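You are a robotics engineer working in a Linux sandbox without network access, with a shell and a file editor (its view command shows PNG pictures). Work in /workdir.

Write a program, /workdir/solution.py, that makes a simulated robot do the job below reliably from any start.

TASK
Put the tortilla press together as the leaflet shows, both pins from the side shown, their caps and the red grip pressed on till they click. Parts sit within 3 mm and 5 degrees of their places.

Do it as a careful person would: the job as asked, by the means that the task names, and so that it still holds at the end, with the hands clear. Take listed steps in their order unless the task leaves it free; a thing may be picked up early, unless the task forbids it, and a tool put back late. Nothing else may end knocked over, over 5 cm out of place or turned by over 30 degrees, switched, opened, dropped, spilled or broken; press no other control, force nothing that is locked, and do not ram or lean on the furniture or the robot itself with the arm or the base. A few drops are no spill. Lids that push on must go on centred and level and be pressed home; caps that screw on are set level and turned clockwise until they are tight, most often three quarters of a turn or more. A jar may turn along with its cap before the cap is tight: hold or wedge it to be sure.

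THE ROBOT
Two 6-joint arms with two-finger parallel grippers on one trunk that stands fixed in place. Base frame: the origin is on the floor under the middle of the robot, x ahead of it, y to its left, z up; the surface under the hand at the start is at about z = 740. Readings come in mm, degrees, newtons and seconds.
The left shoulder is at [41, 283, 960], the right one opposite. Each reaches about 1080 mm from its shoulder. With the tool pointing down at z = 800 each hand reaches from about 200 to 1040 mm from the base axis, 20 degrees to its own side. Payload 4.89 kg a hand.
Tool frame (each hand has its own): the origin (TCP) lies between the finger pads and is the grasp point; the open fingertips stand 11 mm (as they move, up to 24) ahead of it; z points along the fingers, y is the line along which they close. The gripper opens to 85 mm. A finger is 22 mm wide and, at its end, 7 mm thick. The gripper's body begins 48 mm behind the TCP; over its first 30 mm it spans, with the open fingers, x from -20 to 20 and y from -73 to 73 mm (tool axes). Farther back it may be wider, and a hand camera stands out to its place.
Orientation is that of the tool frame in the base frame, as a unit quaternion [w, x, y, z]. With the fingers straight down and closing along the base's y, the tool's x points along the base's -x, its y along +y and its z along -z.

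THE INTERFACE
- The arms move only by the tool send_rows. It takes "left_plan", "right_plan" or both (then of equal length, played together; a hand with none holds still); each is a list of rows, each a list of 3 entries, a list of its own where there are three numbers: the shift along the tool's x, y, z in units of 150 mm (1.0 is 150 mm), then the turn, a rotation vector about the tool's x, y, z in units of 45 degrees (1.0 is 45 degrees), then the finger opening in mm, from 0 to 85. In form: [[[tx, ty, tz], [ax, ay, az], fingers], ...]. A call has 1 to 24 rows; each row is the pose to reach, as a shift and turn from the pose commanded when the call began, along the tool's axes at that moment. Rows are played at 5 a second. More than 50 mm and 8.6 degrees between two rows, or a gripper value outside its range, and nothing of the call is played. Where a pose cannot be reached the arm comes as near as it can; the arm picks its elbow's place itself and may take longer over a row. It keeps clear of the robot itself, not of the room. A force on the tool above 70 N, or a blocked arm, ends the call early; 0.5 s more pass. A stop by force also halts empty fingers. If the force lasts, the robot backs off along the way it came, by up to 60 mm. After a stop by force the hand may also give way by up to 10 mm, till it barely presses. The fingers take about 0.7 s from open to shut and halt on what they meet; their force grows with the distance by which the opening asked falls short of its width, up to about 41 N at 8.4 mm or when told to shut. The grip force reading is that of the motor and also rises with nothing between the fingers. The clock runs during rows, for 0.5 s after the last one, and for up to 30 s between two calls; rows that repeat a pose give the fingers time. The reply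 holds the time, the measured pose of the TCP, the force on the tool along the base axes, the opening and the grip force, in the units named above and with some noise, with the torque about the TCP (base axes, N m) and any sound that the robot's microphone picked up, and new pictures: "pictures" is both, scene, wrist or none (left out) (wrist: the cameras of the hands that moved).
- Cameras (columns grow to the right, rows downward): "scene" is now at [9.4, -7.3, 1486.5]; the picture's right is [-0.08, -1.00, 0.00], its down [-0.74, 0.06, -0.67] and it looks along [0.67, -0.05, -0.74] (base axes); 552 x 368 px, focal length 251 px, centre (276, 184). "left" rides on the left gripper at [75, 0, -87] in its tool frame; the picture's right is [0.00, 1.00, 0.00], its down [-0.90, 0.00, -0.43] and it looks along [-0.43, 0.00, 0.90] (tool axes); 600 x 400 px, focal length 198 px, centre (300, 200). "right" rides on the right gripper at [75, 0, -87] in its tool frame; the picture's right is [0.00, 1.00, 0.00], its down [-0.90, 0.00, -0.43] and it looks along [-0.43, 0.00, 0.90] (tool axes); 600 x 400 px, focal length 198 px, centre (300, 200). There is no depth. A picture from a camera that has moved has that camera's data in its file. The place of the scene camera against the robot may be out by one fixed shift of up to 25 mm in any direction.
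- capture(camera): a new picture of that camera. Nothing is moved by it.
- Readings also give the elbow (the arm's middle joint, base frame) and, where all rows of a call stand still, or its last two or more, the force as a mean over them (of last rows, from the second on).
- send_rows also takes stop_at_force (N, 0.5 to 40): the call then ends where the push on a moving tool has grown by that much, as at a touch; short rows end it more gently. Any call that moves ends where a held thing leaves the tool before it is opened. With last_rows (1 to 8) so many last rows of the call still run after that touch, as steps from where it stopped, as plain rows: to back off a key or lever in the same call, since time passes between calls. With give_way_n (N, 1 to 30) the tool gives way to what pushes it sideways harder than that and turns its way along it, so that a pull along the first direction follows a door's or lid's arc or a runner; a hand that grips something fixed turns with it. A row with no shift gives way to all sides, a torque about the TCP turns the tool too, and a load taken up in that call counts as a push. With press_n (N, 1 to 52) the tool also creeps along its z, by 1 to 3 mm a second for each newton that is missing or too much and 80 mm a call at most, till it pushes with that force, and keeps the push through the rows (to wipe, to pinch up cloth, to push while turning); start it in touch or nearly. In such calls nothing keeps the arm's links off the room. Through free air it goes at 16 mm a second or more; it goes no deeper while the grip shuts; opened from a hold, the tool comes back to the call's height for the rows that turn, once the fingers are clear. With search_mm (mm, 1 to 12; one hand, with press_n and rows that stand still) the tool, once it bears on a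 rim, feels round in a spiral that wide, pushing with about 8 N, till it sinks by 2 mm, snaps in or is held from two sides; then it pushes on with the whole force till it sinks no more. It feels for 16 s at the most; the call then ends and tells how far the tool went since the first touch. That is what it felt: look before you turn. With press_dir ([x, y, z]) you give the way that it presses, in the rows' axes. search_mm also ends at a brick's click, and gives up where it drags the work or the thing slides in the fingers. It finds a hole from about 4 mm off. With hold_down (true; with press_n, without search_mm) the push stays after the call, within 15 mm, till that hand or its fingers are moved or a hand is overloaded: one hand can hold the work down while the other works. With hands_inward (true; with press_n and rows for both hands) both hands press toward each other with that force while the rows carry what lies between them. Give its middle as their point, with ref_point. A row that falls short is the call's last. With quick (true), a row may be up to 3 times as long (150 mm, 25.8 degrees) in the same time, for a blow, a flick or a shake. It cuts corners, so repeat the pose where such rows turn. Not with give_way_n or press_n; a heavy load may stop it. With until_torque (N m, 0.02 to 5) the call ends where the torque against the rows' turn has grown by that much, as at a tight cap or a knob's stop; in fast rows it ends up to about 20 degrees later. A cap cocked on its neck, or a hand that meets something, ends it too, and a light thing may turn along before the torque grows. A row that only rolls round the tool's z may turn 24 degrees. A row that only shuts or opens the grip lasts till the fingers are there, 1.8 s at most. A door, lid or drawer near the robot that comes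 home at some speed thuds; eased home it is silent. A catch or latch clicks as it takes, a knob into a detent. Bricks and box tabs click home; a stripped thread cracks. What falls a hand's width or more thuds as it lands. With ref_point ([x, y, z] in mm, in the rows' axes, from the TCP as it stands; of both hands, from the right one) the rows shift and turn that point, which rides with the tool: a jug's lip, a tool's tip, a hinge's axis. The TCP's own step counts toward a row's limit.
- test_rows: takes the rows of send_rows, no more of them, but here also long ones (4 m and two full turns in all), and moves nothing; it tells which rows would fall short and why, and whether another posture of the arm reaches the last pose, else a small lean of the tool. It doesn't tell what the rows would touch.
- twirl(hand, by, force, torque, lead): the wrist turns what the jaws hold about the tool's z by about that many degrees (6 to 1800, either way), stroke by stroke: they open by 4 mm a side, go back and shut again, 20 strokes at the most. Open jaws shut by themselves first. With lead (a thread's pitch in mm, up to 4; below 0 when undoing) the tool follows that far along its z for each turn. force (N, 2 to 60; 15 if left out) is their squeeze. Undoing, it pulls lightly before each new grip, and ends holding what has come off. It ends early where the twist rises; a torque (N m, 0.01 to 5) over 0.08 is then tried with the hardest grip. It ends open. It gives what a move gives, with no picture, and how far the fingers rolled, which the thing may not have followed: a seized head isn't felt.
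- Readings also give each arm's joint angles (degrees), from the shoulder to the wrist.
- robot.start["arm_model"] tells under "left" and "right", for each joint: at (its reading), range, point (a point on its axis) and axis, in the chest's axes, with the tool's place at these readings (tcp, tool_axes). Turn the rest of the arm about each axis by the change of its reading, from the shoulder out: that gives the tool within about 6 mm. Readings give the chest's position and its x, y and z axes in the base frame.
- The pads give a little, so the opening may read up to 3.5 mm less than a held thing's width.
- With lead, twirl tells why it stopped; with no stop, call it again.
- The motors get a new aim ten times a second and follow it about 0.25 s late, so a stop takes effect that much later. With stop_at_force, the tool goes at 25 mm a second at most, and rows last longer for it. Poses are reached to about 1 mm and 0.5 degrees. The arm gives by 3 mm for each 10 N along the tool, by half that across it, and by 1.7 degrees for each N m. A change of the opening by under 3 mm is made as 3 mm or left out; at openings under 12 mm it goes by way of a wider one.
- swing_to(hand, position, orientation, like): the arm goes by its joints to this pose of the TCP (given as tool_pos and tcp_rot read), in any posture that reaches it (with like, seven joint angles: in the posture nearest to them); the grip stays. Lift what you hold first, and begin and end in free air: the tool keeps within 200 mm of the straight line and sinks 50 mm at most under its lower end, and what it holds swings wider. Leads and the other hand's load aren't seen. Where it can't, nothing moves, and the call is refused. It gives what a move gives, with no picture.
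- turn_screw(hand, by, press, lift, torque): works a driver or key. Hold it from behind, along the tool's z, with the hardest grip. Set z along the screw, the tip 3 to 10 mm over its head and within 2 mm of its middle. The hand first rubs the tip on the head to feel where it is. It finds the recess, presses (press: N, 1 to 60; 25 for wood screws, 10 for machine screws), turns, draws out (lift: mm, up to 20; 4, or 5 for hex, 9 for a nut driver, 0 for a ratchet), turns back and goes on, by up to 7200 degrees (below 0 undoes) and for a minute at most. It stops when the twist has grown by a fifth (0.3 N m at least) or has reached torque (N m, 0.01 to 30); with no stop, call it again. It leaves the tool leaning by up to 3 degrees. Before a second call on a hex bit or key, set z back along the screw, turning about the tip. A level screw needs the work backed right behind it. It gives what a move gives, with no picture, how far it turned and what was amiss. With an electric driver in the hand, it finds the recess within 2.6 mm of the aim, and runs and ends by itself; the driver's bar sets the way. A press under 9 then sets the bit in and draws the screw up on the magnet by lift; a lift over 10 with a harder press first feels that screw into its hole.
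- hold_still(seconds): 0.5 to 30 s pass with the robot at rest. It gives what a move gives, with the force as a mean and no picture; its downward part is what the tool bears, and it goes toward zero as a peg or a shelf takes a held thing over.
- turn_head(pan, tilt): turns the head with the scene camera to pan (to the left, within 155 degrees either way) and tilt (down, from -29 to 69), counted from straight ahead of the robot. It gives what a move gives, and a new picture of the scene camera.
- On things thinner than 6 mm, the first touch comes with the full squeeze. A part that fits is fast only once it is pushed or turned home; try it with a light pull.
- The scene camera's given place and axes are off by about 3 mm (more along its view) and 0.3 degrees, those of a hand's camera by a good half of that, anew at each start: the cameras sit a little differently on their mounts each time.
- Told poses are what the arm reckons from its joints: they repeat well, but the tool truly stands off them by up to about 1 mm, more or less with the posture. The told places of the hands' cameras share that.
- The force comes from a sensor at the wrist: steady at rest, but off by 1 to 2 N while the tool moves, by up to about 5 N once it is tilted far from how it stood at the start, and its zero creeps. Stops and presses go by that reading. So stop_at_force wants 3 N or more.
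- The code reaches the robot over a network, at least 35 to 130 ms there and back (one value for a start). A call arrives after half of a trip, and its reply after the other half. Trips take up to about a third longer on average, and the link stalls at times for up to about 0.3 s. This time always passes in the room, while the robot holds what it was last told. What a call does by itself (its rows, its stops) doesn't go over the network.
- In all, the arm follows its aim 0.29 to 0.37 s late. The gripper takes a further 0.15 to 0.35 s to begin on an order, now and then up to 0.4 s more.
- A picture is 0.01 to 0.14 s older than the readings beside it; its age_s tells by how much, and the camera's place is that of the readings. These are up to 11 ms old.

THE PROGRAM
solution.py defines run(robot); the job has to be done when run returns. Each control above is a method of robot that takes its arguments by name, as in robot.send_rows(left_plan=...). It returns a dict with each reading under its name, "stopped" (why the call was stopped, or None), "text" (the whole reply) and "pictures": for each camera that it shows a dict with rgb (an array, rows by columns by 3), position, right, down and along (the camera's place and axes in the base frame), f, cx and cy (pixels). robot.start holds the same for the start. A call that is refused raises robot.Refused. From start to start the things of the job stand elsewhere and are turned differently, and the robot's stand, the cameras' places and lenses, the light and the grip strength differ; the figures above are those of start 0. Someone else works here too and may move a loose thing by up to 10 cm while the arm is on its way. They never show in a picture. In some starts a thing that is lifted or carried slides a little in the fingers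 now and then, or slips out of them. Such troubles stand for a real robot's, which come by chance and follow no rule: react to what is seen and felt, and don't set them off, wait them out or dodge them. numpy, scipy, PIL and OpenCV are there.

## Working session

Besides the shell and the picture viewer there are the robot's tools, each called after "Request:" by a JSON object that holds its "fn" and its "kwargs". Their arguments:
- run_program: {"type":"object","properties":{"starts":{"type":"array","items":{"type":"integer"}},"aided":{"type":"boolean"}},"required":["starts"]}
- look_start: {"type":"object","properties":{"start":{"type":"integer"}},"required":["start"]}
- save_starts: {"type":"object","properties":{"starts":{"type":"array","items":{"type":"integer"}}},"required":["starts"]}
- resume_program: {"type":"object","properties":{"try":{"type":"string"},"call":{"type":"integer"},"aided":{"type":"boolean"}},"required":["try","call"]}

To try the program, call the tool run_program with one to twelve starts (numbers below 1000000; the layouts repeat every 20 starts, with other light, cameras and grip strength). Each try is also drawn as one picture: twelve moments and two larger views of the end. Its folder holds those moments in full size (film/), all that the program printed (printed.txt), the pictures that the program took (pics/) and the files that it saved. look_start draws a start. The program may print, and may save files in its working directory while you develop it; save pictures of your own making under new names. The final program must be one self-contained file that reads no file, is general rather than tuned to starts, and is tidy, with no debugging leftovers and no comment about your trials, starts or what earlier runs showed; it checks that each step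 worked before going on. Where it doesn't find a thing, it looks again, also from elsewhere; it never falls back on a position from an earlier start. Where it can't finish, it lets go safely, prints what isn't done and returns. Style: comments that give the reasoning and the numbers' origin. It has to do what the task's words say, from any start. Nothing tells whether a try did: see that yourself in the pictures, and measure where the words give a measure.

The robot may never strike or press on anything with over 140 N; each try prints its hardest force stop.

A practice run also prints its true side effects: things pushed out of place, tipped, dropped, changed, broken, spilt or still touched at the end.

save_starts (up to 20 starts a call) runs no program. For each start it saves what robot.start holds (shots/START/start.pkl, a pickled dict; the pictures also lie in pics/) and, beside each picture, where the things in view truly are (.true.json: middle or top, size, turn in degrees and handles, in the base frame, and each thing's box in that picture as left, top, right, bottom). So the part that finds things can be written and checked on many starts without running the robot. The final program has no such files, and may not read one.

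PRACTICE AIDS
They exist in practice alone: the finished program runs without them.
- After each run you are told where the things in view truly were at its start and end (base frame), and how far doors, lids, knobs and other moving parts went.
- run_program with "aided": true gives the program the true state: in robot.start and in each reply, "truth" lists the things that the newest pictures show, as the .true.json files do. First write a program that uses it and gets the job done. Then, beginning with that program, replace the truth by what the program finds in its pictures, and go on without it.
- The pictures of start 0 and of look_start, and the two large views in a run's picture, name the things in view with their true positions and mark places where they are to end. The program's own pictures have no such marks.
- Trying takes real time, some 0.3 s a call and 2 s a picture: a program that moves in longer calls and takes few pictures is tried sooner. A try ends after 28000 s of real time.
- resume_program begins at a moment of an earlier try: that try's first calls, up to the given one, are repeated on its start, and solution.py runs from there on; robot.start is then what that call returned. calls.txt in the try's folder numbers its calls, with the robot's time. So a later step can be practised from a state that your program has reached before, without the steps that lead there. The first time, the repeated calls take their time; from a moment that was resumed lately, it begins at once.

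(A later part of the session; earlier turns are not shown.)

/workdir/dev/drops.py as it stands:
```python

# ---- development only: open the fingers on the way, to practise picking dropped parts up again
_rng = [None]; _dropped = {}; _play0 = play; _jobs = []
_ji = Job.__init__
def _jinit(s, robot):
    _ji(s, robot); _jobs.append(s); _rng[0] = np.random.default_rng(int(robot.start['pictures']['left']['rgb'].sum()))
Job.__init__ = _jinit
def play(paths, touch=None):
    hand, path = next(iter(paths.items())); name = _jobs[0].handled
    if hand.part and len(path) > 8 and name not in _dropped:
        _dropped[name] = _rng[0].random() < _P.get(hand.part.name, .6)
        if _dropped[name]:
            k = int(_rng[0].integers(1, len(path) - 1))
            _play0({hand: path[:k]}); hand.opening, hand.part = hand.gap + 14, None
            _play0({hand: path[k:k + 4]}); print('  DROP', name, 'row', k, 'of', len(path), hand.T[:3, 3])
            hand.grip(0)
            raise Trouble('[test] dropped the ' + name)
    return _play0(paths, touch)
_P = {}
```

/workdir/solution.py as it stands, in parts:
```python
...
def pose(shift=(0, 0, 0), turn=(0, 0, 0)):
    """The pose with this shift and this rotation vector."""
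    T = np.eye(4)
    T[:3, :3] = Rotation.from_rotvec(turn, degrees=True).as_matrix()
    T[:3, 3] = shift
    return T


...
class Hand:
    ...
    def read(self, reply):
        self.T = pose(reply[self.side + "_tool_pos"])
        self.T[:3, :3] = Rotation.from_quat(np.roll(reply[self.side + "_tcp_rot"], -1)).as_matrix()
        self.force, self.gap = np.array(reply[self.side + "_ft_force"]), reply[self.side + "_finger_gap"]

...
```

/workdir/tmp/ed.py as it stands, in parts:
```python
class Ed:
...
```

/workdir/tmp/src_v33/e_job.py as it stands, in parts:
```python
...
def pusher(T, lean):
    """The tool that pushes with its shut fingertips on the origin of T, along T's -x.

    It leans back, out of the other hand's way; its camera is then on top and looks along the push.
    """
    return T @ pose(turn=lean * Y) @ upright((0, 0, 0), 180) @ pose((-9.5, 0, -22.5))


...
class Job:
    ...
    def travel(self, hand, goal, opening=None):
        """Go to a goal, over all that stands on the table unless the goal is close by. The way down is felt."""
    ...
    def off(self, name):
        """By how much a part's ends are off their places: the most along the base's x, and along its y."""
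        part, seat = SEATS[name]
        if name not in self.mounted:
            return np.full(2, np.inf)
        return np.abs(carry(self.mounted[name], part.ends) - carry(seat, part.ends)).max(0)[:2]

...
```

```bash
cd /workdir && cat solution.py | sed -n 800,1170p; cat dev/judge.py; cat build.sh
```

```text
        """By how much a part's ends are off their places: the most along the base's x, and along its y."""
        part, seat = SEATS[name]
        if name not in self.mounted:
            return np.full(2, np.inf)
        return np.abs(carry(self.mounted[name], part.ends) - carry(seat, part.ends)).max(0)[:2]

    def sight(self, hand, watched):
        """Measure how the part lies in the fingers, and the press beside it in the same pictures.

        The hand's own camera looks down on both; the other one, if it watches, adds the heights.
        """
        part = hand.part
        views = [hand.look()] + ([hand.other.look((1.5, 1.5, 1.5, 0.15, 0.15, 0.15))] if watched else [])
        bodies = self.press()
        # A six-sided part is taken across its corners; a smaller gap tells that it has rolled onto its flats.
        roll = pose(turn=30 * X * (part.six_sided and hand.gap < np.mean(part.widths)))
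        # The pads leave it free to slide between them. Only a pin is held so far from its centre of mass
        # that it may also swing about the line that they close along.
        axes, swings = np.abs(hand.held[:3, :3].T), (0, -15, -30, 15) if part is THE_PIN else (0,)
        play = np.r_[axes @ (4, 0.4, 4 if watched else 2), axes @ (8 if watched else 0.5, 1 + 9 * any(swings), 0.8)]
        tries = []
        for x, z, swing in [(0, 0, swing) for swing in swings] + [(0, 6, 0), (0, -6, 0), (-7, 0, 0), (7, 0, 0)]:
            slid = pose((x, 0, 18 + z), swing * Y) @ pose(-18 * Z)
            tries.append(Body(part.shape, hand.T @ slid @ hand.held @ roll, play))
            fit(tries[-1:], [copy.copy(view) for view in views], 8, bodies.values())
            if tries[-1].match > 0.7:
                break
        held = max(tries, key=lambda b: b.match + 0.1 * (b is tries[0]))
        fit([held, *bodies.values()], views, 5)
        if held.match < 0.3:
            raise Trouble(f"the {part.name} does not lie in the fingers as it should")
        if max(body.match for body in bodies.values()) < 0.3:
            raise Trouble("the base is not where it was")
        self.base = flat(bodies["base"].T, TABLE)
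        hand.held = inv(hand.T) @ (level(held.T) if part.six_sided else held.T)
        return bodies

    # ---- the base

    def find_base(self):
        """Find the base in the overview; once the plate hides it, by the plate."""
        self.base = None
        if "plate" in self.mounted:
            self.base = pose((*self.spot(THE_PLATE)[:2, 3], TABLE), -90 * Z)
        else:
            self.placed = False
            self.base = flat(self.spot(THE_BASE), TABLE)

    def clearance(self):
        """A function that tells how far points on the table lie from all things but the base."""
        xs, ys = np.arange(200, 1000, 4.), np.arange(-400, 400, 4.)
        shadow = Body(Shape("any", turned(Z, (0, 95), (23, 95)), box(-34, 34, -126, 128, 0, 70)), self.base)
        charts = [view.chart("any", xs, ys, TABLE, [shadow]) for view in self.overview]
        taken = np.fmin.reduce(charts)
        local = carry(inv(self.base), np.stack(np.meshgrid(xs, ys, [TABLE], indexing="ij"), -1)[:, :, 0])
        taken = np.where(np.isnan(taken), norm(local, axis=-1) > 200, taken > 0.6)
        distance = 4 * ndimage.distance_transform_edt(~ndimage.binary_opening(taken, np.ones((2, 2))))
        return lambda p: ndimage.map_coordinates(distance, [(p[..., 0] - xs[0]) / 4, (p[..., 1] - ys[0]) / 4], order=1)

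    def work_place(self):
        """Where to put the base: the straight slide and the turn on the spot that keep it best clear of all."""
        clear = self.clearance()
        # Circles (middle, radius) that cover the base with the fingers on a fork, and the hands' lanes to the low fork.
        body = np.array([[0, 0, 0, 83], [0, -95, 0, 36], [0, 97, 0, 36]])
        lanes = np.array([[x, -99, 0, 20] for x in (-100, -60, 60, 100, 125)])

        def room(T, circles):
            return (clear(carry(T, circles[:, :3])) - circles[:, 3]).min()

        turn, plans = wrap(-90 - heading(self.base)), []
        for x, y in itertools.product(range(475, 596, 15), range(-105, 106, 15)):
            shift = np.r_[(x, y) - self.base[:2, 3], 0]
            slide = min(room(pose(t * shift) @ self.base, body) + 20 * (1 - t) for t in np.linspace(0.15, 1, 10))
            spin = min(room(pose(shift) @ self.base @ pose(turn=t * turn * Z), body) for t in np.linspace(0, 1, 13))
            there = pose((x, y, TABLE), -90 * Z)
            work = room(there, np.vstack([body, lanes]))
            crowding = 0 if self.stray is None else max(60 - elbow_room(there, self.stray), 0)
            merit = min(slide, spin, work, 30) + min(work, 60) / 5 - np.hypot(x - 540, y) / 30 - 3 * crowding
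            plans.append((merit, x, y))
        return np.array([*max(plans)[1:], TABLE])

    def drag(self, hand, shift, turn):
        """Slide the base and turn it, by the cheeks of a fork that has no pin yet, or else by the lever."""
        holds = [(THE_BASE, hole) for hole, pin in ((LOW, "plate's pin"), (TALL, "lever's pin"))
                 if pin not in self.mounted] or [(THE_LEVER, TALL + (0, -35, 18))]
        ways = []
        for (part, point), side in itertools.product(holds, (90, 270)):
            path = [pose(t * shift) @ self.base @ pose(turn=t * turn * Z) @ upright(point, side)
                    for t in np.linspace(0, 1, 8)]
            wrist = np.abs(np.unwrap([hand.wrist(T) for T in path], period=360)).max()
            stretch = max(hand.arm(T)[1] for T in path)
            # Within the arm's means, the fork that leads is best: the base then trails behind it.
            lead = (path[0] - self.base)[:3, 3] @ shift / 30
            ways.append((100 * (max(wrist - 168, 0) + max(stretch - 880, 0)) + wrist - lead, part, path))
        _, part, path = min(ways, key=lambda w: w[0])
        self.close_on(hand, part, path[0], room=11)
        hand.move(*path[1:])
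        self.let_go(hand)

    def place_base(self):
        """Slide the base (2 kg, nothing to lift it by) in front of the robot, with the tall fork away from it.

        There the right hand reaches the pins' side of both forks, and the left hand the caps' side. The
        fork creeps out of the pads by an eighth of the way, so it is taken anew after 55 mm or 30 degrees.
        """
        goal, facing = self.work_place(), heading(self.base)
        hand = self.left if self.base[1, 3] > 0 else self.right
        self.park(hand.other)
        for _ in range(24):
            if self.mounted:
                self.inspect(hand)
            else:
                around, self.base = self.base[:3, 3], None
                merit, T = self.recognise(THE_BASE, [self.look_down(hand, around, heading(hand.aim))], around, 110)
                if merit < 0.8:
                    raise Trouble("the base is not where it was")
                self.base = flat(T, TABLE)
            shift = goal - self.base[:3, 3]
            facing = -90 if norm(shift) < 35 else facing
            turn = wrap(facing - heading(self.base))
            if norm(shift) < 20 and abs(turn) < 8:
                self.placed = True
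                return
            shift, turn = shift * min(55 / norm(shift), 1), np.clip(turn, -30, 30)
            self.drag(hand, shift, turn)
            self.base = pose(shift) @ self.base @ pose(turn=turn * Z)
        raise Trouble("the base does not follow the hand")

    # ---- putting together

    def make_room(self, place, why):
        self.placed, self.stray = False, place
        raise Trouble(why)

    def grasp_for(self, part, T):
        """A grasp on a part, and room beside each finger, that keep the gripper off the press."""
        for room, shift in itertools.product((8, 4), (0, 25, -25, 50, -50) if part is THE_LEVER else (0,)):
            grasp, gap = pose(shift * Y) @ part.grasp, part.widths[1] + 2 * room
            points = np.vstack([((p[:, None] + p) / 2).reshape(-1, 3) for p in pads(gap) + linkage(gap)])
            if not self.covers(carry(raised(T @ grasp, 4), points)):
                return grasp, room
        if T[2, 3] < TABLE + 20:
            self.make_room(carry(T, part.middle), f"the {part.name} lies too near the press")
        return part.grasp, 4

    def tool_on(self, hand, tool):
        """A tool pose kept short of the wrist's stop: the fingers turn the part the rest of the way."""
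        wrist = hand.wrist(tool)
        return tool @ pose(turn=(wrist - np.clip(wrist, -171, 171)) * Z)

    def take(self, name):
        """Pick a part up, from its seat if it lies there amiss, or else from where it is found."""
        part = SEATS[name][0]
        hand = self.hands[part.side]
        self.park(hand.other)
        if name in self.mounted:
            T, grasp, room = self.base @ self.mounted.pop(name), part.grasp, 8
        else:
            self.tries[name] += 1
            if self.tries[name] > 1:
                self.lost.add(part)
            T = self.find(hand, part)
            grasp, room = self.grasp_for(part, T)
            self.source = self.source if name == self.handled else T
        self.handled, self.jammed, self.clicks = name, None, hand.clicks
        tool = self.tool_on(hand, T @ grasp)
        try:
            self.close_on(hand, part, tool, room)
        except Trouble:
            if part in self.lost:
                self.shove(hand, tool, part.widths[1] + 2 * room)
            raise
        hand.part, hand.held = part, inv(grasp)
        self.emptied.append(carry(T, part.middle))
        # An end that has slid under the disc (radius 83, 18 mm up) is drawn out first, no farther than need be.
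        low = [p * (1, 1, 0) for p in carry(T, part.shape.corners) - self.base[:3, 3] if p[2] < 18]
        if low and norm(inmost := min(low, key=norm)) < 83:
            hand.move(pose(inmost * (88 / norm(inmost) - 1)) @ hand.aim, step=5)
        # The lever's bar is 16 mm wide and 14 mm high: the gap tells if it has fallen onto its side.
        return self.hand_over(hand) if part is THE_LEVER and hand.gap < 15 else hand

    def shove(self, hand, tool, opening):
        """If a finger lands on something beside a part, spread the fingers: that one drags it 20 mm aside."""
        self.let_go(hand)
        self.travel(hand, tool @ pose(-30 * Z), opening)
        if hand.move(tool, touch=5):
            pressing = raised(hand.aim, -2)     # some 6 N
            for _ in range(5):
                hand.opening += 8
                play({hand: [raised(pressing, fingertip(hand.opening) - fingertip(opening))] * 4})

    def hand_over(self, giver):
        """Give the lever a quarter roll: the other hand takes it by its other faces, 50 mm from the first."""
        taker, given = giver.other, inv(giver.held)
        grasp = pose((50 if given[1, 3] < -75 else -50) * Y) @ given
        meeting = pose((490, 0, TABLE + 200), 90 * Z)
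        tool = meeting @ pose(turn=45 * taker.outward * Y) @ grasp
        self.travel(giver, meeting @ pose(turn=45 * giver.outward * Y) @ given)
        self.travel(taker, tool @ pose(-60 * Z), 36)
        taker.move(tool, touch=5)
        taker.grip(0)
        if taker.gap < 15:
            raise Trouble("the other hand missed the lever")
        taker.part, taker.held = THE_LEVER, inv(grasp)
        giver.grip(36)
        giver.move(giver.aim @ pose(-60 * Z))
        self.park(giver)
        return taker

    def lay_in(self, name):
        """Lay the plate or the lever on the press, with its eye between its fork's cheeks."""
        hand, seat = self.take(name), SEATS[name][1]
        for _ in range(3):
            # 28 mm up, the eye is just over the cheeks.
            self.travel(hand, raised(self.base @ seat @ inv(hand.held), 28))
            tool = self.sight(hand, watched=False)["base"].T @ seat @ inv(hand.held)
            hand.move(raised(tool, 26))
            hand.move(raised(tool, -8), touch=4)
            if hand.T[2, 3] - tool[2, 3] < 12:      # on top of a cheek it would be 21
                return self.let_go(hand)
        raise Trouble(f"the {name}'s eye does not enter the fork")

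    def touch_with(self, faces, lean):
        """Bring each hand's shut fingertips up against the origin of its frame, along that frame's -x.

        No hand touches before all are in place: a loose part that a finger bears on is easily jolted off.
        """
        for hand, T in faces.items():
            self.travel(hand, pusher(T @ pose(15 * X), lean), 0)
        for hand, T in faces.items():
            hand.move(pusher(T, lean), touch=4)

    def slide_on(self, name, guide, way, short):
        """Slide a pin, a cap or the grip along its axis to its seat on the part `guide`.

        It engages `way` mm before its seat, and is on if it gets to within `short` mm of it. The other
        hand watches from the side; under a cap it backs the pin's head as well.
        """
        (part, seat), begun = SEATS[name], name in self.mounted
        target = self.base @ seat
        hand = self.take(name)

        def tool(*place, turn=0):
            return target @ pose(place, turn * Z) @ inv(hand.held)

        if begun:
            hand.move(tool(way + 5, 0, 0), step=8)
        # The pin is shown to the watching hand aslant and clear of the fork, so that any sag shows.
        place, turn = ((way + 30, 0, 10), 50) if part is THE_PIN else ((way + 16, 0, 0), 0)
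        self.travel(hand, tool(*place, turn=turn))
        if part is THE_PIN:
            self.travel(hand.other, pusher(target @ pose(-72 * X, 180 * Z), 50), 0)
        elif part is THE_CAP:
            self.touch_with({hand.other: self.base @ SEATS[guide][1] @ pose(17 * X)}, 50)
        else:
            self.travel(hand.other, pusher(target @ pose((10, -75, 0), -90 * Z), 50), 0)
        watching = hand.other.aim
        # A part finds its way in from 2 mm off, but the grip from only 1 mm too low.
        for y, z in ((0, 0.3), (0, 1.8), (1.8, 0.3), (-1.8, 0.3), (0, -1.5)):
            guided = self.sight(hand, watched=True)[guide].T
            target = level(guided @ (inv(SEATS[guide][1]) if guide in SEATS else np.eye(4)) @ seat)
            if part is THE_PIN:     # the pin's hand would meet the watching one with its camera
                hand.other.move(watching @ pose(-110 * Z))
            hand.move(tool(place[0], y, z), tool(way + 5, y, z), step=15)
            if hand.feel(tool(0, y, z)) < short:
                return self.let_go(hand)
            hand.move(tool(place[0], y, z), tool(*place, turn=turn), step=8)
            hand.other.move(watching)
        self.jammed = name
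        raise Trouble(f"the {name} does not go on")

    def press_home(self, name, backing, lean):
        """Push a cap or the grip on till it clicks, against the other hand at `backing` (base's frame).

        The base alone would slide at 7 N. The arms give by 3 mm for each 10 N, so each step of 1.5 mm
        adds 5 N; a push fit takes 45 N at most.
        """
        part = SEATS[name][0]
        hand = self.hands[part.side]
        faces = {hand: self.base @ self.mounted[name] @ pose(part.ends[1]), hand.other: self.base @ backing}
        self.touch_with(faces, lean)
        ways = {h: -T[:3, 0] for h, T in faces.items()}
        starts, rest = {h: h.aim for h in ways}, {h: h.force for h in ways}
        for step in np.arange(1.5, 30, 1.5):
            if hand.clicks > self.clicks or max((rest[h] - h.force) @ way for h, way in ways.items()) > 54:
                break
            play({h: [pose(step * way) @ starts[h]] * 2 for h, way in ways.items()})
        play({h: h.route([pose(-8 * way) @ starts[h]], 4) for h, way in ways.items()})
        if hand.clicks == self.clicks:
            raise Trouble(f"the {name} did not click")
        self.fast.update(up_to(name))

    def centre(self, name):
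        """The hinges have play, 2.5 degrees either way: shutting the fingers on a part sets it straight."""
        part, seat = SEATS[name]
        hand, grasp = self.hands[part.side], part.grasp
        if name == "plate" and "lever" in self.mounted:
            # The fingers stop on the lever, 2 mm short of the rib; that matters least far from the plate's eye.
            part, grasp = THE_LEVER, pose(45 * Y) @ grasp
        self.park(hand.other)
        self.close_on(hand, part, self.base @ seat @ grasp, room=20)
        self.let_go(hand)

    def next_step(self):
        """The first thing in the leaflet's order that the last inspection found wanting."""
        def crooked(name, limit=1.5):
            # Half the task's 3 mm at first; then more, so that a bias of the pictures can't hold the job up.
            tries = self.tries[self.centre, name]
            return tries < 5 and self.off(name)[0] > limit + 0.5 * tries

        for leaf in ("plate", "lever"):
            pin, cap = f"{leaf}'s pin", f"{leaf}'s cap"
            if cap not in self.fast:
                # The pin's tip draws an eye into line from 2.2 mm off; otherwise the eye is laid anew.
                if pin not in self.mounted and (self.jammed == pin or (self.off(leaf) > (6, 2.2)).any()):
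                    return self.lay_in, leaf
                if cap in self.mounted:
                    return self.press_home, cap, SEATS[pin][1] @ pose(17 * X), 50
                if self.off(pin)[0] > 10:
                    return self.slide_on, pin, "base", 55, 8
                return self.slide_on, cap, pin, 11, 3
            if self.handled == cap and crooked(leaf):
                return self.centre, leaf
        if "grip" not in self.mounted:
            return self.slide_on, "grip", "lever", 50, 25
        if "grip" not in self.fast:
            return self.press_home, "grip", pose((0, 115, 48), 90 * Z), 15
        if crooked("plate", 2.5):
            return self.centre, "plate"
        return (self.centre, "grip") if crooked("grip") else None

    def work(self):
        """Carry on with the job from whatever state it is in."""
        for hand in self.hands.values():
            if not hand.calibrated:
                self.calibrate(hand)
        self.survey()
        if self.base is None or not (self.placed or self.mounted):
            self.find_base()
        if not self.placed:
            self.place_base()
            if "lever's pin" in self.mounted:       # dragging by the lever leaves it aslant
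                self.centre("lever")
            self.survey()
        while True:
            self.inspect(self.hands[SEATS[self.handled or "plate"][0].side])
            step = self.next_step()
            if step is None or self.tries[step[:2]] == 8:
                return
            self.tries[step[:2]] += 1
            if self.tries[step[:2]] == 6 and step[1] not in self.mounted:
                self.make_room(self.base[:3, 3], f"the {step[1]} may lie under the press")
            step[0](*step[1:])


def run(robot):
    job = Job(robot)
    for _ in range(24):
        try:
            job.work()
            break
        except Trouble as trouble:
            print(f"Looking again: {trouble}.")
            job.recover()
    job.recover()
    # The grip hides the lever's end, and tells for it.
    undone = [name for name in SEATS if name not in job.fast or name != "lever" and job.off(name).max() > 3]
    print("Not done: " + ", ".join(undone) + "." if undone else "The press is put together.")
# paste the "truly, at the end" lines on stdin: worst offset of each part from its seat, in the base's frame
import sys,re,numpy as np
SEAT={'press plate':[(0,-14,776.5)],'press lever':[(0,-2.5,797)],'hinge pin':[(3,-100,773),(3,100,797)],'pin cap':[(-30.5,-100,773),(-30.5,100,797)],'lever grip':[(0,-99.5,797)]}
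for line in sys.stdin:
    if '|' not in line: continue
    tag,line=line.split('|'); ths=re.findall(r'([a-z ]+?) middle \[(.*?)\], turned (\S+)',line)
    ths=[(n.strip(),np.array(p.split(','),float),float(t)) for n,p,t in ths]
    _,b,y=[t for t in ths if t[0]=='press base'][0]; a=np.radians(y); R=np.array([[np.cos(a),np.sin(a),0],[-np.sin(a),np.cos(a),0],[0,0,1]])
    out=[]
    for n,p,t in ths:
        if n in SEAT:
            q=R@(p-b*[1,1,0]); e=min((q-s for s in SEAT[n]),key=np.linalg.norm)
            out.append('%s %.1f'%(n.split()[1],np.linalg.norm(e))+(' (%d deg)'%((t-y+180)%360-180) if n.startswith('press') else ''))
    print(tag,len(out),'parts:',', '.join(out))
#!/bin/bash
cd /workdir
cat src/*.py > solution.py
[ "$1" = final ] || cat dev/wrap.py >> solution.py
[ "$1" = drops ] && cat dev/drops.py >> solution.py
python -m py_compile solution.py && wc -l solution.py
```

```bash
cd /workdir && python - <<'E'
exec(open('/workdir/tmp/ed.py').read())
e=Ed('e_job.py')
e('''        No hand touches before all are in place: a loose part that a finger bears on is easily jolted off.
        """
        for hand, T in faces.items():
            self.travel(hand, pusher(T @ pose(15 * X), lean), 0)
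        for hand, T in faces.items():
''','''        No hand touches before all are in place: a loose part that a finger bears on is easily jolted off.
        The backing hand, named last, touches first; without it a cap would push its pin out of the fork.
        """
        for hand, T in faces.items():
            self.travel(hand, pusher(T @ pose(15 * X), lean), 0)
        for hand, T in reversed(faces.items()):
''')
E
./build.sh final && diff tmp/final_v33.py solution.py; cp solution.py tmp/final_v34.py; rm -rf tmp/src_v34; cp -r src tmp/src_v34; python --version
```

```text
1168 solution.py
1025a1026
>         The backing hand, named last, touches first; without it a cap would push its pin out of the fork.
1029c1030
<         for hand, T in faces.items():
---
>         for hand, T in reversed(faces.items()):
Python 3.13.15
```

Request:
{"fn": "run_program", "kwargs": {"starts": [116,117,118,119,120,121,122,123,124,125,126,127]}}

```text
start 116: the program ran to its end; ended at 952 s after 490 calls; force stops 0; side effects: none; picture: runs/053_start116/film.png
truly, at the start (base frame, mm): press base middle [689.0, -76.0, 774.0], turned 91.0 degrees; press plate middle [688.0, 155.0, 753.0], turned 101.0 degrees; press lever middle [457.0, -237.0, 762.0], turned -29.0 degrees; hinge pin middle [636.0, -266.0, 755.0], turned -66.0 degrees; hinge pin middle [682.0, -246.0, 755.0], turned -66.0 degrees; lever grip middle [594.0, -469.0, 752.0], turned -165.0 degrees; pin cap middle [659.0, 292.0, 748.0], turned 129.0 degrees; pin cap middle [539.0, 241.0, 748.0], turned 114.0 degrees; pin rest middle [659.0, -256.0, 746.0], turned -66.0 degrees; narrow drying board middle [453.0, -244.0, 747.0], turned -119.0 degrees; instruction leaflet middle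 [945.0, 256.0, 873.0], turned -88.0 degrees
truly, at the end (base frame, mm): press base middle [476.0, 23.0, 774.0], turned -87.0 degrees; press plate middle [462.0, 23.0, 776.0], turned -88.0 degrees; press lever middle [475.0, 23.0, 797.0], turned -87.0 degrees; hinge pin middle [377.0, 17.0, 772.0], turned -174.0 degrees; hinge pin middle [577.0, 25.0, 797.0], turned 1.0 degrees; lever grip middle [377.0, 18.0, 797.0], turned -29.0 degrees; pin cap middle [575.0, 59.0, 797.0], turned -2.0 degrees; pin cap middle [375.0, 50.0, 772.0], turned 0.0 degrees; narrow drying board middle [453.0, -244.0, 747.0], turned -119.0 degrees; pin rest middle [659.0, -256.0, 746.0], turned -66.0 degrees
The press is put together.

start 117: the program ran to its end; ended at 1050 s after 517 calls; force stops 0; side effects: none; picture: runs/053_start117/film.png
truly, at the start (base frame, mm): press base middle [670.0, -68.0, 774.0], turned 82.0 degrees; press plate middle [556.0, 169.0, 753.0], turned 155.0 degrees; press lever middle [499.0, -343.0, 762.0], turned -1.0 degrees; hinge pin middle [739.0, -248.0, 755.0], turned -101.0 degrees; hinge pin middle [788.0, -258.0, 755.0], turned -101.0 degrees; lever grip middle [820.0, -377.0, 752.0], turned 178.0 degrees; pin cap middle [611.0, 361.0, 748.0], turned 87.0 degrees; pin cap middle [636.0, 323.0, 748.0], turned 94.0 degrees; narrow drying board middle [499.0, -351.0, 747.0], turned -91.0 degrees; instruction leaflet middle [848.0, 329.0, 873.0], turned -82.0 degrees; pin rest middle [764.0, -253.0, 746.0], turned -101.0 degrees
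truly, at the end (base frame, mm): press base middle [478.0, -88.0, 774.0], turned -84.0 degrees; press plate middle [464.0, -90.0, 776.0], turned -84.0 degrees; press lever middle [476.0, -88.0, 797.0], turned -84.0 degrees; hinge pin middle [379.0, -101.0, 773.0], turned -173.0 degrees; hinge pin middle [578.0, -79.0, 797.0], turned -173.0 degrees; lever grip middle [379.0, -99.0, 797.0], turned 48.0 degrees; pin cap middle [375.0, -68.0, 773.0], turned 5.0 degrees; pin cap middle [574.0, -46.0, 797.0], turned -173.0 degrees; narrow drying board middle [499.0, -351.0, 747.0], turned -91.0 degrees; pin rest middle [764.0, -253.0, 746.0], turned -101.0 degrees; instruction leaflet middle [848.0, 329.0, 873.0], turned -82.0 degrees
Looking again: the fingers missed the base.
The press is put together.

start 118: the program ran to its end; ended at 906 s after 474 calls; force stops 0; side effects: none; picture: runs/053_start118/film.png
truly, at the start (base frame, mm): press base middle [711.0, -11.0, 774.0], turned 90.0 degrees; press plate middle [677.0, 204.0, 753.0], turned -13.0 degrees; press lever middle [576.0, -260.0, 762.0], turned 17.0 degrees; hinge pin middle [706.0, -268.0, 755.0], turned -74.0 degrees; hinge pin middle [755.0, -254.0, 755.0], turned -74.0 degrees; lever grip middle [733.0, -348.0, 752.0], turned -177.0 degrees; pin cap middle [516.0, 308.0, 748.0], turned 81.0 degrees; pin cap middle [703.0, 397.0, 748.0], turned 92.0 degrees; narrow drying board middle [578.0, -267.0, 747.0], turned -73.0 degrees; pin rest middle [731.0, -261.0, 746.0], turned -74.0 degrees
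truly, at the end (base frame, mm): press base middle [523.0, 18.0, 774.0], turned -83.0 degrees; press plate middle [509.0, 16.0, 776.0], turned -83.0 degrees; press lever middle [521.0, 18.0, 797.0], turned -83.0 degrees; hinge pin middle [424.0, 4.0, 772.0], turned -172.0 degrees; hinge pin middle [623.0, 27.0, 797.0], turned -172.0 degrees; lever grip middle [424.0, 6.0, 797.0], turned -8.0 degrees; pin cap middle [619.0, 61.0, 797.0], turned -172.0 degrees; pin cap middle [420.0, 37.0, 772.0], turned -173.0 degrees; narrow drying board middle [578.0, -267.0, 747.0], turned -73.0 degrees; pin rest middle [731.0, -261.0, 746.0], turned -74.0 degrees
The press is put together.

start 119: the program ran to its end; ended at 968 s after 491 calls; force stops 0; side effects: none; picture: runs/053_start119/film.png
truly, at the start (base frame, mm): press base middle [649.0, -118.0, 774.0], turned 92.0 degrees; press plate middle [566.0, 123.0, 753.0], turned -53.0 degrees; press lever middle [556.0, -354.0, 762.0], turned -17.0 degrees; hinge pin middle [742.0, -304.0, 755.0], turned -108.0 degrees; hinge pin middle [790.0, -320.0, 755.0], turned -108.0 degrees; lever grip middle [834.0, -462.0, 752.0], turned 162.0 degrees; pin cap middle [693.0, 300.0, 748.0], turned 80.0 degrees; pin cap middle [691.0, 366.0, 748.0], turned 54.0 degrees; narrow drying board middle [554.0, -361.0, 747.0], turned -107.0 degrees; pin rest middle [766.0, -312.0, 746.0], turned -108.0 degrees
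truly, at the end (base frame, mm): press base middle [477.0, -83.0, 774.0], turned -93.0 degrees; press plate middle [463.0, -82.0, 776.0], turned -93.0 degrees; press lever middle [475.0, -83.0, 797.0], turned -93.0 degrees; hinge pin middle [377.0, -79.0, 772.0], turned -176.0 degrees; hinge pin middle [577.0, -91.0, 797.0], turned 178.0 degrees; lever grip middle [378.0, -78.0, 797.0], turned 63.0 degrees; pin cap middle [579.0, -57.0, 797.0], turned 178.0 degrees; pin cap middle [379.0, -46.0, 773.0], turned -7.0 degrees; narrow drying board middle [554.0, -361.0, 747.0], turned -107.0 degrees; pin rest middle [766.0, -312.0, 746.0], turned -108.0 degrees
The press is put together.

start 120: the program ran to its end; ended at 781 s after 412 calls; force stops 0; side effects: none; picture: runs/053_start120/film.png
truly, at the start (base frame, mm): press base middle [723.0, -45.0, 774.0], turned -83.0 degrees; press plate middle [723.0, 215.0, 753.0], turned 17.0 degrees; press lever middle [581.0, -316.0, 762.0], turned -19.0 degrees; hinge pin middle [788.0, -256.0, 755.0], turned -99.0 degrees; hinge pin middle [838.0, -263.0, 755.0], turned -99.0 degrees; lever grip middle [785.0, -377.0, 752.0], turned 147.0 degrees; pin cap middle [548.0, 320.0, 748.0], turned 114.0 degrees; pin cap middle [773.0, 411.0, 748.0], turned 65.0 degrees; narrow drying board middle [578.0, -323.0, 747.0], turned -109.0 degrees; pin rest middle [813.0, -259.0, 746.0], turned -99.0 degrees
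truly, at the end (base frame, mm): press base middle [545.0, -11.0, 774.0], turned -88.0 degrees; press plate middle [532.0, -11.0, 776.0], turned -88.0 degrees; press lever middle [544.0, -11.0, 797.0], turned -87.0 degrees; hinge pin middle [446.0, -17.0, 772.0], turned -166.0 degrees; hinge pin middle [646.0, -9.0, 797.0], turned -177.0 degrees; lever grip middle [446.0, -15.0, 797.0], turned -18.0 degrees; pin cap middle [445.0, 16.0, 773.0], turned -1.0 degrees; pin cap middle [645.0, 25.0, 797.0], turned -176.0 degrees; narrow drying board middle [579.0, -323.0, 747.0], turned -109.0 degrees; pin rest middle [813.0, -259.0, 746.0], turned -99.0 degrees
Looking again: the fingers missed the base.
The press is put together.

start 121: the program ran to its end; ended at 882 s after 452 calls; force stops 0; side effects: none; picture: runs/053_start121/film.png
truly, at the start (base frame, mm): press base middle [578.0, -109.0, 774.0], turned 90.0 degrees; press plate middle [689.0, 187.0, 753.0], turned 62.0 degrees; press lever middle [550.0, -356.0, 762.0], turned -10.0 degrees; hinge pin middle [668.0, -315.0, 755.0], turned -102.0 degrees; hinge pin middle [717.0, -325.0, 755.0], turned -102.0 degrees; lever grip middle [832.0, -325.0, 752.0], turned 160.0 degrees; pin cap middle [574.0, 347.0, 748.0], turned 92.0 degrees; pin cap middle [745.0, 343.0, 748.0], turned 52.0 degrees; narrow drying board middle [549.0, -363.0, 747.0], turned -100.0 degrees; pin rest middle [692.0, -320.0, 746.0], turned -102.0 degrees; instruction leaflet middle [958.0, 266.0, 873.0], turned -90.0 degrees
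truly, at the end (base frame, mm): press base middle [537.0, -28.0, 774.0], turned -83.0 degrees; press plate middle [523.0, -28.0, 776.0], turned -84.0 degrees; press lever middle [535.0, -27.0, 797.0], turned -84.0 degrees; hinge pin middle [438.0, -41.0, 772.0], turned -165.0 degrees; hinge pin middle [637.0, -18.0, 797.0], turned -172.0 degrees; lever grip middle [438.0, -38.0, 797.0], turned 55.0 degrees; pin cap middle [633.0, 15.0, 797.0], turned -172.0 degrees; pin cap middle [434.0, -8.0, 772.0], turned 6.0 degrees; narrow drying board middle [549.0, -363.0, 747.0], turned -100.0 degrees; pin rest middle [692.0, -320.0, 746.0], turned -102.0 degrees
The press is put together.

start 122: the program ran to its end; ended at 827 s after 420 calls; force stops 0; side effects: none; picture: runs/053_start122/film.png
truly, at the start (base frame, mm): press base middle [588.0, 11.0, 774.0], turned -78.0 degrees; press plate middle [608.0, 243.0, 753.0], turned -101.0 degrees; press lever middle [671.0, -275.0, 762.0], turned 6.0 degrees; hinge pin middle [842.0, -74.0, 755.0], turned -54.0 degrees; hinge pin middle [882.0, -45.0, 755.0], turned -54.0 degrees; lever grip middle [906.0, -265.0, 752.0], turned 175.0 degrees; pin cap middle [559.0, 396.0, 748.0], turned 122.0 degrees; pin cap middle [675.0, 440.0, 748.0], turned 127.0 degrees; narrow drying board middle [672.0, -283.0, 747.0], turned -84.0 degrees; pin rest middle [862.0, -59.0, 746.0], turned -54.0 degrees
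truly, at the end (base frame, mm): press base middle [543.0, -9.0, 774.0], turned -86.0 degrees; press plate middle [529.0, -9.0, 776.0], turned -86.0 degrees; press lever middle [542.0, -8.0, 797.0], turned -86.0 degrees; hinge pin middle [444.0, -19.0, 772.0], turned -164.0 degrees; hinge pin middle [644.0, -3.0, 797.0], turned 2.0 degrees; lever grip middle [444.0, -15.0, 797.0], turned -17.0 degrees; pin cap middle [441.0, 15.0, 773.0], turned -4.0 degrees; pin cap middle [641.0, 30.0, 797.0], turned 3.0 degrees; narrow drying board middle [672.0, -283.0, 747.0], turned -84.0 degrees
Looking again: the fingers missed the base.
The press is put together.

start 123: the program ran to its end; ended at 837 s after 429 calls; force stops 0; side effects: none; picture: runs/053_start123/film.png
truly, at the start (base frame, mm): press base middle [812.0, -115.0, 774.0], turned -95.0 degrees; press plate middle [666.0, 180.0, 753.0], turned -29.0 degrees; press lever middle [567.0, -363.0, 762.0], turned 19.0 degrees; hinge pin middle [834.0, -279.0, 755.0], turned -121.0 degrees; hinge pin middle [876.0, -305.0, 755.0], turned -121.0 degrees; lever grip middle [734.0, -368.0, 752.0], turned -180.0 degrees; pin cap middle [733.0, 374.0, 748.0], turned 58.0 degrees; pin cap middle [782.0, 371.0, 748.0], turned 124.0 degrees; narrow drying board middle [569.0, -370.0, 747.0], turned -71.0 degrees; instruction leaflet middle [917.0, 310.0, 873.0], turned -91.0 degrees; pin rest middle [855.0, -292.0, 746.0], turned -121.0 degrees
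truly, at the end (base frame, mm): press base middle [542.0, -7.0, 774.0], turned -93.0 degrees; press plate middle [529.0, -6.0, 776.0], turned -93.0 degrees; press lever middle [541.0, -6.0, 797.0], turned -93.0 degrees; hinge pin middle [442.0, -4.0, 773.0], turned -171.0 degrees; hinge pin middle [642.0, -14.0, 797.0], turned -4.0 degrees; lever grip middle [443.0, -1.0, 797.0], turned 86.0 degrees; pin cap middle [644.0, 20.0, 797.0], turned -10.0 degrees; pin cap middle [444.0, 30.0, 773.0], turned -4.0 degrees; narrow drying board middle [569.0, -370.0, 747.0], turned -71.0 degrees; pin rest middle [855.0, -292.0, 746.0], turned -121.0 degrees; instruction leaflet middle [917.0, 310.0, 873.0], turned -91.0 degrees
The press is put together.

start 124: the program ran to its end; ended at 823 s after 411 calls; force stops 0; side effects: none; picture: runs/053_start124/film.png
truly, at the start (base frame, mm): press base middle [691.0, -24.0, 774.0], turned -63.0 degrees; press plate middle [497.0, 219.0, 753.0], turned 100.0 degrees; press lever middle [610.0, -338.0, 762.0], turned 19.0 degrees; hinge pin middle [792.0, -246.0, 755.0], turned -90.0 degrees; hinge pin middle [842.0, -246.0, 755.0], turned -90.0 degrees; lever grip middle [846.0, -412.0, 752.0], turned 157.0 degrees; pin cap middle [733.0, 353.0, 748.0], turned 94.0 degrees; pin cap middle [579.0, 351.0, 748.0], turned 118.0 degrees; narrow drying board middle [613.0, -346.0, 747.0], turned -71.0 degrees; pin rest middle [817.0, -246.0, 746.0], turned -90.0 degrees; instruction leaflet middle [890.0, 353.0, 873.0], turned -94.0 degrees
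truly, at the end (base frame, mm): press base middle [522.0, -23.0, 774.0], turned -86.0 degrees; press plate middle [508.0, -23.0, 776.0], turned -87.0 degrees; press lever middle [521.0, -23.0, 797.0], turned -87.0 degrees; hinge pin middle [423.0, -31.0, 772.0], turned -176.0 degrees; hinge pin middle [623.0, -19.0, 797.0], turned -175.0 degrees; lever grip middle [423.0, -28.0, 797.0], turned -74.0 degrees; pin cap middle [621.0, 15.0, 797.0], turned -176.0 degrees; pin cap middle [420.0, 2.0, 772.0], turned -176.0 degrees; narrow drying board middle [613.0, -346.0, 747.0], turned -71.0 degrees; pin rest middle [817.0, -246.0, 746.0], turned -90.0 degrees; instruction leaflet middle [890.0, 353.0, 873.0], turned -94.0 degrees
The press is put together.

start 125: the program ran to its end; ended at 898 s after 460 calls; force stops 0; side effects: none; picture: runs/053_start125/film.png
truly, at the start (base frame, mm): press base middle [622.0, -87.0, 774.0], turned 73.0 degrees; press plate middle [712.0, 160.0, 753.0], turned -165.0 degrees; press lever middle [507.0, -344.0, 762.0], turned -25.0 degrees; hinge pin middle [871.0, -173.0, 755.0], turned -105.0 degrees; hinge pin middle [920.0, -186.0, 755.0], turned -105.0 degrees; lever grip middle [786.0, -378.0, 752.0], turned 149.0 degrees; pin cap middle [528.0, 271.0, 748.0], turned 60.0 degrees; pin cap middle [587.0, 368.0, 748.0], turned 69.0 degrees; narrow drying board middle [503.0, -351.0, 747.0], turned -115.0 degrees; instruction leaflet middle [949.0, 112.0, 873.0], turned -87.0 degrees
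truly, at the end (base frame, mm): press base middle [536.0, -24.0, 774.0], turned -86.0 degrees; press plate middle [522.0, -24.0, 776.0], turned -86.0 degrees; press lever middle [535.0, -24.0, 797.0], turned -86.0 degrees; hinge pin middle [437.0, -33.0, 772.0], turned -175.0 degrees; hinge pin middle [637.0, -20.0, 797.0], turned -176.0 degrees; lever grip middle [437.0, -31.0, 797.0], turned -55.0 degrees; pin cap middle [635.0, 14.0, 797.0], turned 3.0 degrees; pin cap middle [435.0, 1.0, 772.0], turned 3.0 degrees; narrow drying board middle [503.0, -351.0, 747.0], turned -115.0 degrees
The press is put together.

start 126: the program ran to its end; ended at 1011 s after 524 calls; force stops 0; side effects: none; picture: runs/053_start126/film.png
truly, at the start (base frame, mm): press base middle [595.0, -7.0, 774.0], turned 95.0 degrees; press plate middle [652.0, 236.0, 753.0], turned -161.0 degrees; press lever middle [488.0, -281.0, 762.0], turned 18.0 degrees; hinge pin middle [725.0, -214.0, 755.0], turned -65.0 degrees; hinge pin middle [770.0, -193.0, 755.0], turned -65.0 degrees; lever grip middle [630.0, -360.0, 752.0], turned -168.0 degrees; pin cap middle [561.0, 422.0, 748.0], turned 121.0 degrees; pin cap middle [697.0, 416.0, 748.0], turned 106.0 degrees; pin rest middle [748.0, -203.0, 746.0], turned -65.0 degrees; narrow drying board middle [490.0, -288.0, 747.0], turned -72.0 degrees; instruction leaflet middle [915.0, 288.0, 873.0], turned -83.0 degrees
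truly, at the end (base frame, mm): press base middle [507.0, 39.0, 774.0], turned -94.0 degrees; press plate middle [493.0, 40.0, 776.0], turned -95.0 degrees; press lever middle [505.0, 39.0, 797.0], turned -94.0 degrees; hinge pin middle [407.0, 44.0, 772.0], turned 178.0 degrees; hinge pin middle [607.0, 29.0, 797.0], turned 177.0 degrees; lever grip middle [408.0, 46.0, 797.0], turned -36.0 degrees; pin cap middle [410.0, 78.0, 772.0], turned 176.0 degrees; pin cap middle [610.0, 63.0, 797.0], turned 177.0 degrees; narrow drying board middle [490.0, -288.0, 747.0], turned -72.0 degrees; pin rest middle [748.0, -203.0, 746.0], turned -65.0 degrees; instruction leaflet middle [915.0, 288.0, 873.0], turned -83.0 degrees
Looking again: the fingers missed the base.
The press is put together.

start 127: the program ran to its end; ended at 958 s after 481 calls; force stops 0; side effects: none; picture: runs/053_start127/film.png
truly, at the start (base frame, mm): press base middle [655.0, -88.0, 774.0], turned 0.0 degrees; press plate middle [652.0, 168.0, 753.0], turned -106.0 degrees; press lever middle [499.0, -330.0, 762.0], turned 3.0 degrees; hinge pin middle [639.0, -272.0, 755.0], turned -115.0 degrees; hinge pin middle [684.0, -293.0, 755.0], turned -115.0 degrees; lever grip middle [694.0, -427.0, 752.0], turned 168.0 degrees; pin cap middle [671.0, 381.0, 748.0], turned 94.0 degrees; pin cap middle [703.0, 322.0, 748.0], turned 65.0 degrees; narrow drying board middle [499.0, -337.0, 747.0], turned -87.0 degrees; pin rest middle [662.0, -283.0, 746.0], turned -115.0 degrees; instruction leaflet middle [892.0, 127.0, 873.0], turned -92.0 degrees
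truly, at the end (base frame, mm): press base middle [492.0, -27.0, 774.0], turned -83.0 degrees; press plate middle [478.0, -29.0, 776.0], turned -84.0 degrees; press lever middle [491.0, -27.0, 797.0], turned -83.0 degrees; hinge pin middle [393.0, -41.0, 772.0], turned -57.0 degrees; hinge pin middle [592.0, -18.0, 797.0], turned -173.0 degrees; lever grip middle [393.0, -38.0, 797.0], turned -25.0 degrees; pin cap middle [389.0, -7.0, 773.0], turned 1.0 degrees; pin cap middle [588.0, 15.0, 797.0], turned -172.0 degrees; narrow drying board middle [499.0, -337.0, 747.0], turned -87.0 degrees; pin rest middle [662.0, -283.0, 746.0], turned -115.0 degrees
The press is put together.
```

```bash
cd /workdir && python dev/judge.py <<'E'
116|press base middle [476.0, 23.0, 774.0], turned -87.0 degrees; press plate middle [462.0, 23.0, 776.0], turned -88.0 degrees; press lever middle [475.0, 23.0, 797.0], turned -87.0 degrees; hinge pin middle [377.0, 17.0, 772.0], turned -174.0 degrees; hinge pin middle [577.0, 25.0, 797.0], turned 1.0 degrees; lever grip middle [377.0, 18.0, 797.0], turned -29.0 degrees; pin cap middle [575.0, 59.0, 797.0], turned -2.0 degrees; pin cap middle [375.0, 50.0, 772.0], turned 0.0 degrees;
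117|press base middle [478.0, -88.0, 774.0], turned -84.0 degrees; press plate middle [464.0, -90.0, 776.0], turned -84.0 degrees; press lever middle [476.0, -88.0, 797.0], turned -84.0 degrees; hinge pin middle [379.0, -101.0, 773.0], turned -173.0 degrees; hinge pin middle [578.0, -79.0, 797.0], turned -173.0 degrees; lever grip middle [379.0, -99.0, 797.0], turned 48.0 degrees; pin cap middle [375.0, -68.0, 773.0], turned 5.0 degrees; pin cap middle [574.0, -46.0, 797.0], turned -173.0 degrees;
118|press base middle [523.0, 18.0, 774.0], turned -83.0 degrees; press plate middle [509.0, 16.0, 776.0], turned -83.0 degrees; press lever middle [521.0, 18.0, 797.0], turned -83.0 degrees; hinge pin middle [424.0, 4.0, 772.0], turned -172.0 degrees; hinge pin middle [623.0, 27.0, 797.0], turned -172.0 degrees; lever grip middle [424.0, 6.0, 797.0], turned -8.0 degrees; pin cap middle [619.0, 61.0, 797.0], turned -172.0 degrees; pin cap middle [420.0, 37.0, 772.0], turned -173.0 degrees;
119|press base middle [477.0, -83.0, 774.0], turned -93.0 degrees; press plate middle [463.0, -82.0, 776.0], turned -93.0 degrees; press lever middle [475.0, -83.0, 797.0], turned -93.0 degrees; hinge pin middle [377.0, -79.0, 772.0], turned -176.0 degrees; hinge pin middle [577.0, -91.0, 797.0], turned 178.0 degrees; lever grip middle [378.0, -78.0, 797.0], turned 63.0 degrees; pin cap middle [579.0, -57.0, 797.0], turned 178.0 degrees; pin cap middle [379.0, -46.0, 773.0], turned -7.0 degrees;
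120|press base middle [545.0, -11.0, 774.0], turned -88.0 degrees; press plate middle [532.0, -11.0, 776.0], turned -88.0 degrees; press lever middle [544.0, -11.0, 797.0], turned -87.0 degrees; hinge pin middle [446.0, -17.0, 772.0], turned -166.0 degrees; hinge pin middle [646.0, -9.0, 797.0], turned -177.0 degrees; lever grip middle [446.0, -15.0, 797.0], turned -18.0 degrees; pin cap middle [445.0, 16.0, 773.0], turned -1.0 degrees; pin cap middle [645.0, 25.0, 797.0], turned -176.0 degrees;
121|press base middle [537.0, -28.0, 774.0], turned -83.0 degrees; press plate middle [523.0, -28.0, 776.0], turned -84.0 degrees; press lever middle [535.0, -27.0, 797.0], turned -84.0 degrees; hinge pin middle [438.0, -41.0, 772.0], turned -165.0 degrees; hinge pin middle [637.0, -18.0, 797.0], turned -172.0 degrees; lever grip middle [438.0, -38.0, 797.0], turned 55.0 degrees; pin cap middle [633.0, 15.0, 797.0], turned -172.0 degrees; pin cap middle [434.0, -8.0, 772.0], turned 6.0 degrees;
122|press base middle [543.0, -9.0, 774.0], turned -86.0 degrees; press plate middle [529.0, -9.0, 776.0], turned -86.0 degrees; press lever middle [542.0, -8.0, 797.0], turned -86.0 degrees; hinge pin middle [444.0, -19.0, 772.0], turned -164.0 degrees; hinge pin middle [644.0, -3.0, 797.0], turned 2.0 degrees; lever grip middle [444.0, -15.0, 797.0], turned -17.0 degrees; pin cap middle [441.0, 15.0, 773.0], turned -4.0 degrees; pin cap middle [641.0, 30.0, 797.0], turned 3.0 degrees;
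123|press base middle [542.0, -7.0, 774.0], turned -93.0 degrees; press plate middle [529.0, -6.0, 776.0], turned -93.0 degrees; press lever middle [541.0, -6.0, 797.0], turned -93.0 degrees; hinge pin middle [442.0, -4.0, 773.0], turned -171.0 degrees; hinge pin middle [642.0, -14.0, 797.0], turned -4.0 degrees; lever grip middle [443.0, -1.0, 797.0], turned 86.0 degrees; pin cap middle [644.0, 20.0, 797.0], turned -10.0 degrees; pin cap middle [444.0, 30.0, 773.0], turned -4.0 degrees;
124|press base middle [522.0, -23.0, 774.0], turned -86.0 degrees; press plate middle [508.0, -23.0, 776.0], turned -87.0 degrees; press lever middle [521.0, -23.0, 797.0], turned -87.0 degrees; hinge pin middle [423.0, -31.0, 772.0], turned -176.0 degrees; hinge pin middle [623.0, -19.0, 797.0], turned -175.0 degrees; lever grip middle [423.0, -28.0, 797.0], turned -74.0 degrees; pin cap middle [621.0, 15.0, 797.0], turned -176.0 degrees; pin cap middle [420.0, 2.0, 772.0], turned -176.0 degrees;
125|press base middle [536.0, -24.0, 774.0], turned -86.0 degrees; press plate middle [522.0, -24.0, 776.0], turned -86.0 degrees; press lever middle [535.0, -24.0, 797.0], turned -86.0 degrees; hinge pin middle [437.0, -33.0, 772.0], turned -175.0 degrees; hinge pin middle [637.0, -20.0, 797.0], turned -176.0 degrees; lever grip middle [437.0, -31.0, 797.0], turned -55.0 degrees; pin cap middle [635.0, 14.0, 797.0], turned 3.0 degrees; pin cap middle [435.0, 1.0, 772.0], turned 3.0 degrees;
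126|press base middle [507.0, 39.0, 774.0], turned -94.0 degrees; press plate middle [493.0, 40.0, 776.0], turned -95.0 degrees; press lever middle [505.0, 39.0, 797.0], turned -94.0 degrees; hinge pin middle [407.0, 44.0, 772.0], turned 178.0 degrees; hinge pin middle [607.0, 29.0, 797.0], turned 177.0 degrees; lever grip middle [408.0, 46.0, 797.0], turned -36.0 degrees; pin cap middle [410.0, 78.0, 772.0], turned 176.0 degrees; pin cap middle [610.0, 63.0, 797.0], turned 177.0 degrees;
127|press base middle [492.0, -27.0, 774.0], turned -83.0 degrees; press plate middle [478.0, -29.0, 776.0], turned -84.0 degrees; press lever middle [491.0, -27.0, 797.0], turned -83.0 degrees; hinge pin middle [393.0, -41.0, 772.0], turned -57.0 degrees; hinge pin middle [592.0, -18.0, 797.0], turned -173.0 degrees; lever grip middle [393.0, -38.0, 797.0], turned -25.0 degrees; pin cap middle [389.0, -7.0, 773.0], turned 1.0 degrees; pin cap middle [588.0, 15.0, 797.0], turned -172.0 degrees;
E
ls runs/053_start127 runs/053_start127/film; head -5 runs/053_start127/calls.txt; for d in runs/053_*; do echo $d $(grep -ci -E "snap|click" $d/calls.txt) $(grep -ci -E "thud" $d/calls.txt); done
```

```text
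116 7 parts: plate 0.9 (-1 deg), lever 1.5 (0 deg), pin 2.5, pin 1.0, grip 0.4, cap 0.8, cap 2.1
117 7 parts: plate 0.7 (0 deg), lever 0.6 (0 deg), pin 0.5, pin 1.5, grip 0.6, cap 0.4, cap 1.2
118 7 parts: plate 0.6 (0 deg), lever 0.6 (0 deg), pin 1.5, pin 0.4, grip 0.3, cap 0.7, cap 1.4
119 7 parts: plate 0.6 (0 deg), lever 0.5 (0 deg), pin 2.0, pin 0.4, grip 0.4, cap 0.9, cap 1.3
120 7 parts: plate 1.2 (0 deg), lever 1.5 (1 deg), pin 1.4, pin 1.8, grip 0.7, cap 1.0, cap 2.3
121 7 parts: plate 1.8 (-1 deg), lever 1.4 (-1 deg), pin 2.4, pin 0.9, grip 2.1, cap 0.7, cap 2.2
122 7 parts: plate 1.1 (0 deg), lever 1.9 (0 deg), pin 1.1, pin 2.3, grip 1.0, cap 0.6, cap 1.6
123 7 parts: plate 1.1 (0 deg), lever 1.7 (0 deg), pin 0.8, pin 1.3, grip 0.9, cap 1.9, cap 1.3
124 7 parts: plate 1.1 (-1 deg), lever 1.5 (-1 deg), pin 2.3, pin 1.0, grip 2.0, cap 1.5, cap 1.8
125 7 parts: plate 1.1 (0 deg), lever 1.5 (0 deg), pin 1.5, pin 1.0, grip 0.3, cap 1.5, cap 2.0
126 7 parts: plate 0.5 (-1 deg), lever 0.5 (0 deg), pin 1.4, pin 0.5, grip 0.3, cap 2.0, cap 1.2
127 7 parts: plate 0.6 (-1 deg), lever 1.5 (0 deg), pin 1.5, pin 0.4, grip 1.2, cap 1.9, cap 0.7
runs/053_start127:
calls.txt
film
film.png
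pics
printed.txt
solution.py

runs/053_start127/film:
00_0s.png
01_41s.png
02_78s.png
03_117s.png
04_166s.png
05_233s.png
06_325s.png
07_447s.png
08_623s.png
09_728s.png
10_851s.png
11_958s.png
1 2.7 s send_rows
2 2.8 s capture
3 5.2 s send_rows
4 5.3 s capture
5 7.3 s send_rows
runs/053_start116 0 0
runs/053_start117 0 0
runs/053_start118 0 0
runs/053_start119 0 0
runs/053_start120 0 0
runs/053_start121 0 0
runs/053_start122 0 0
runs/053_start123 0 0
runs/053_start124 0 0
runs/053_start125 0 0
runs/053_start126 0 0
runs/053_start127 0 0
```

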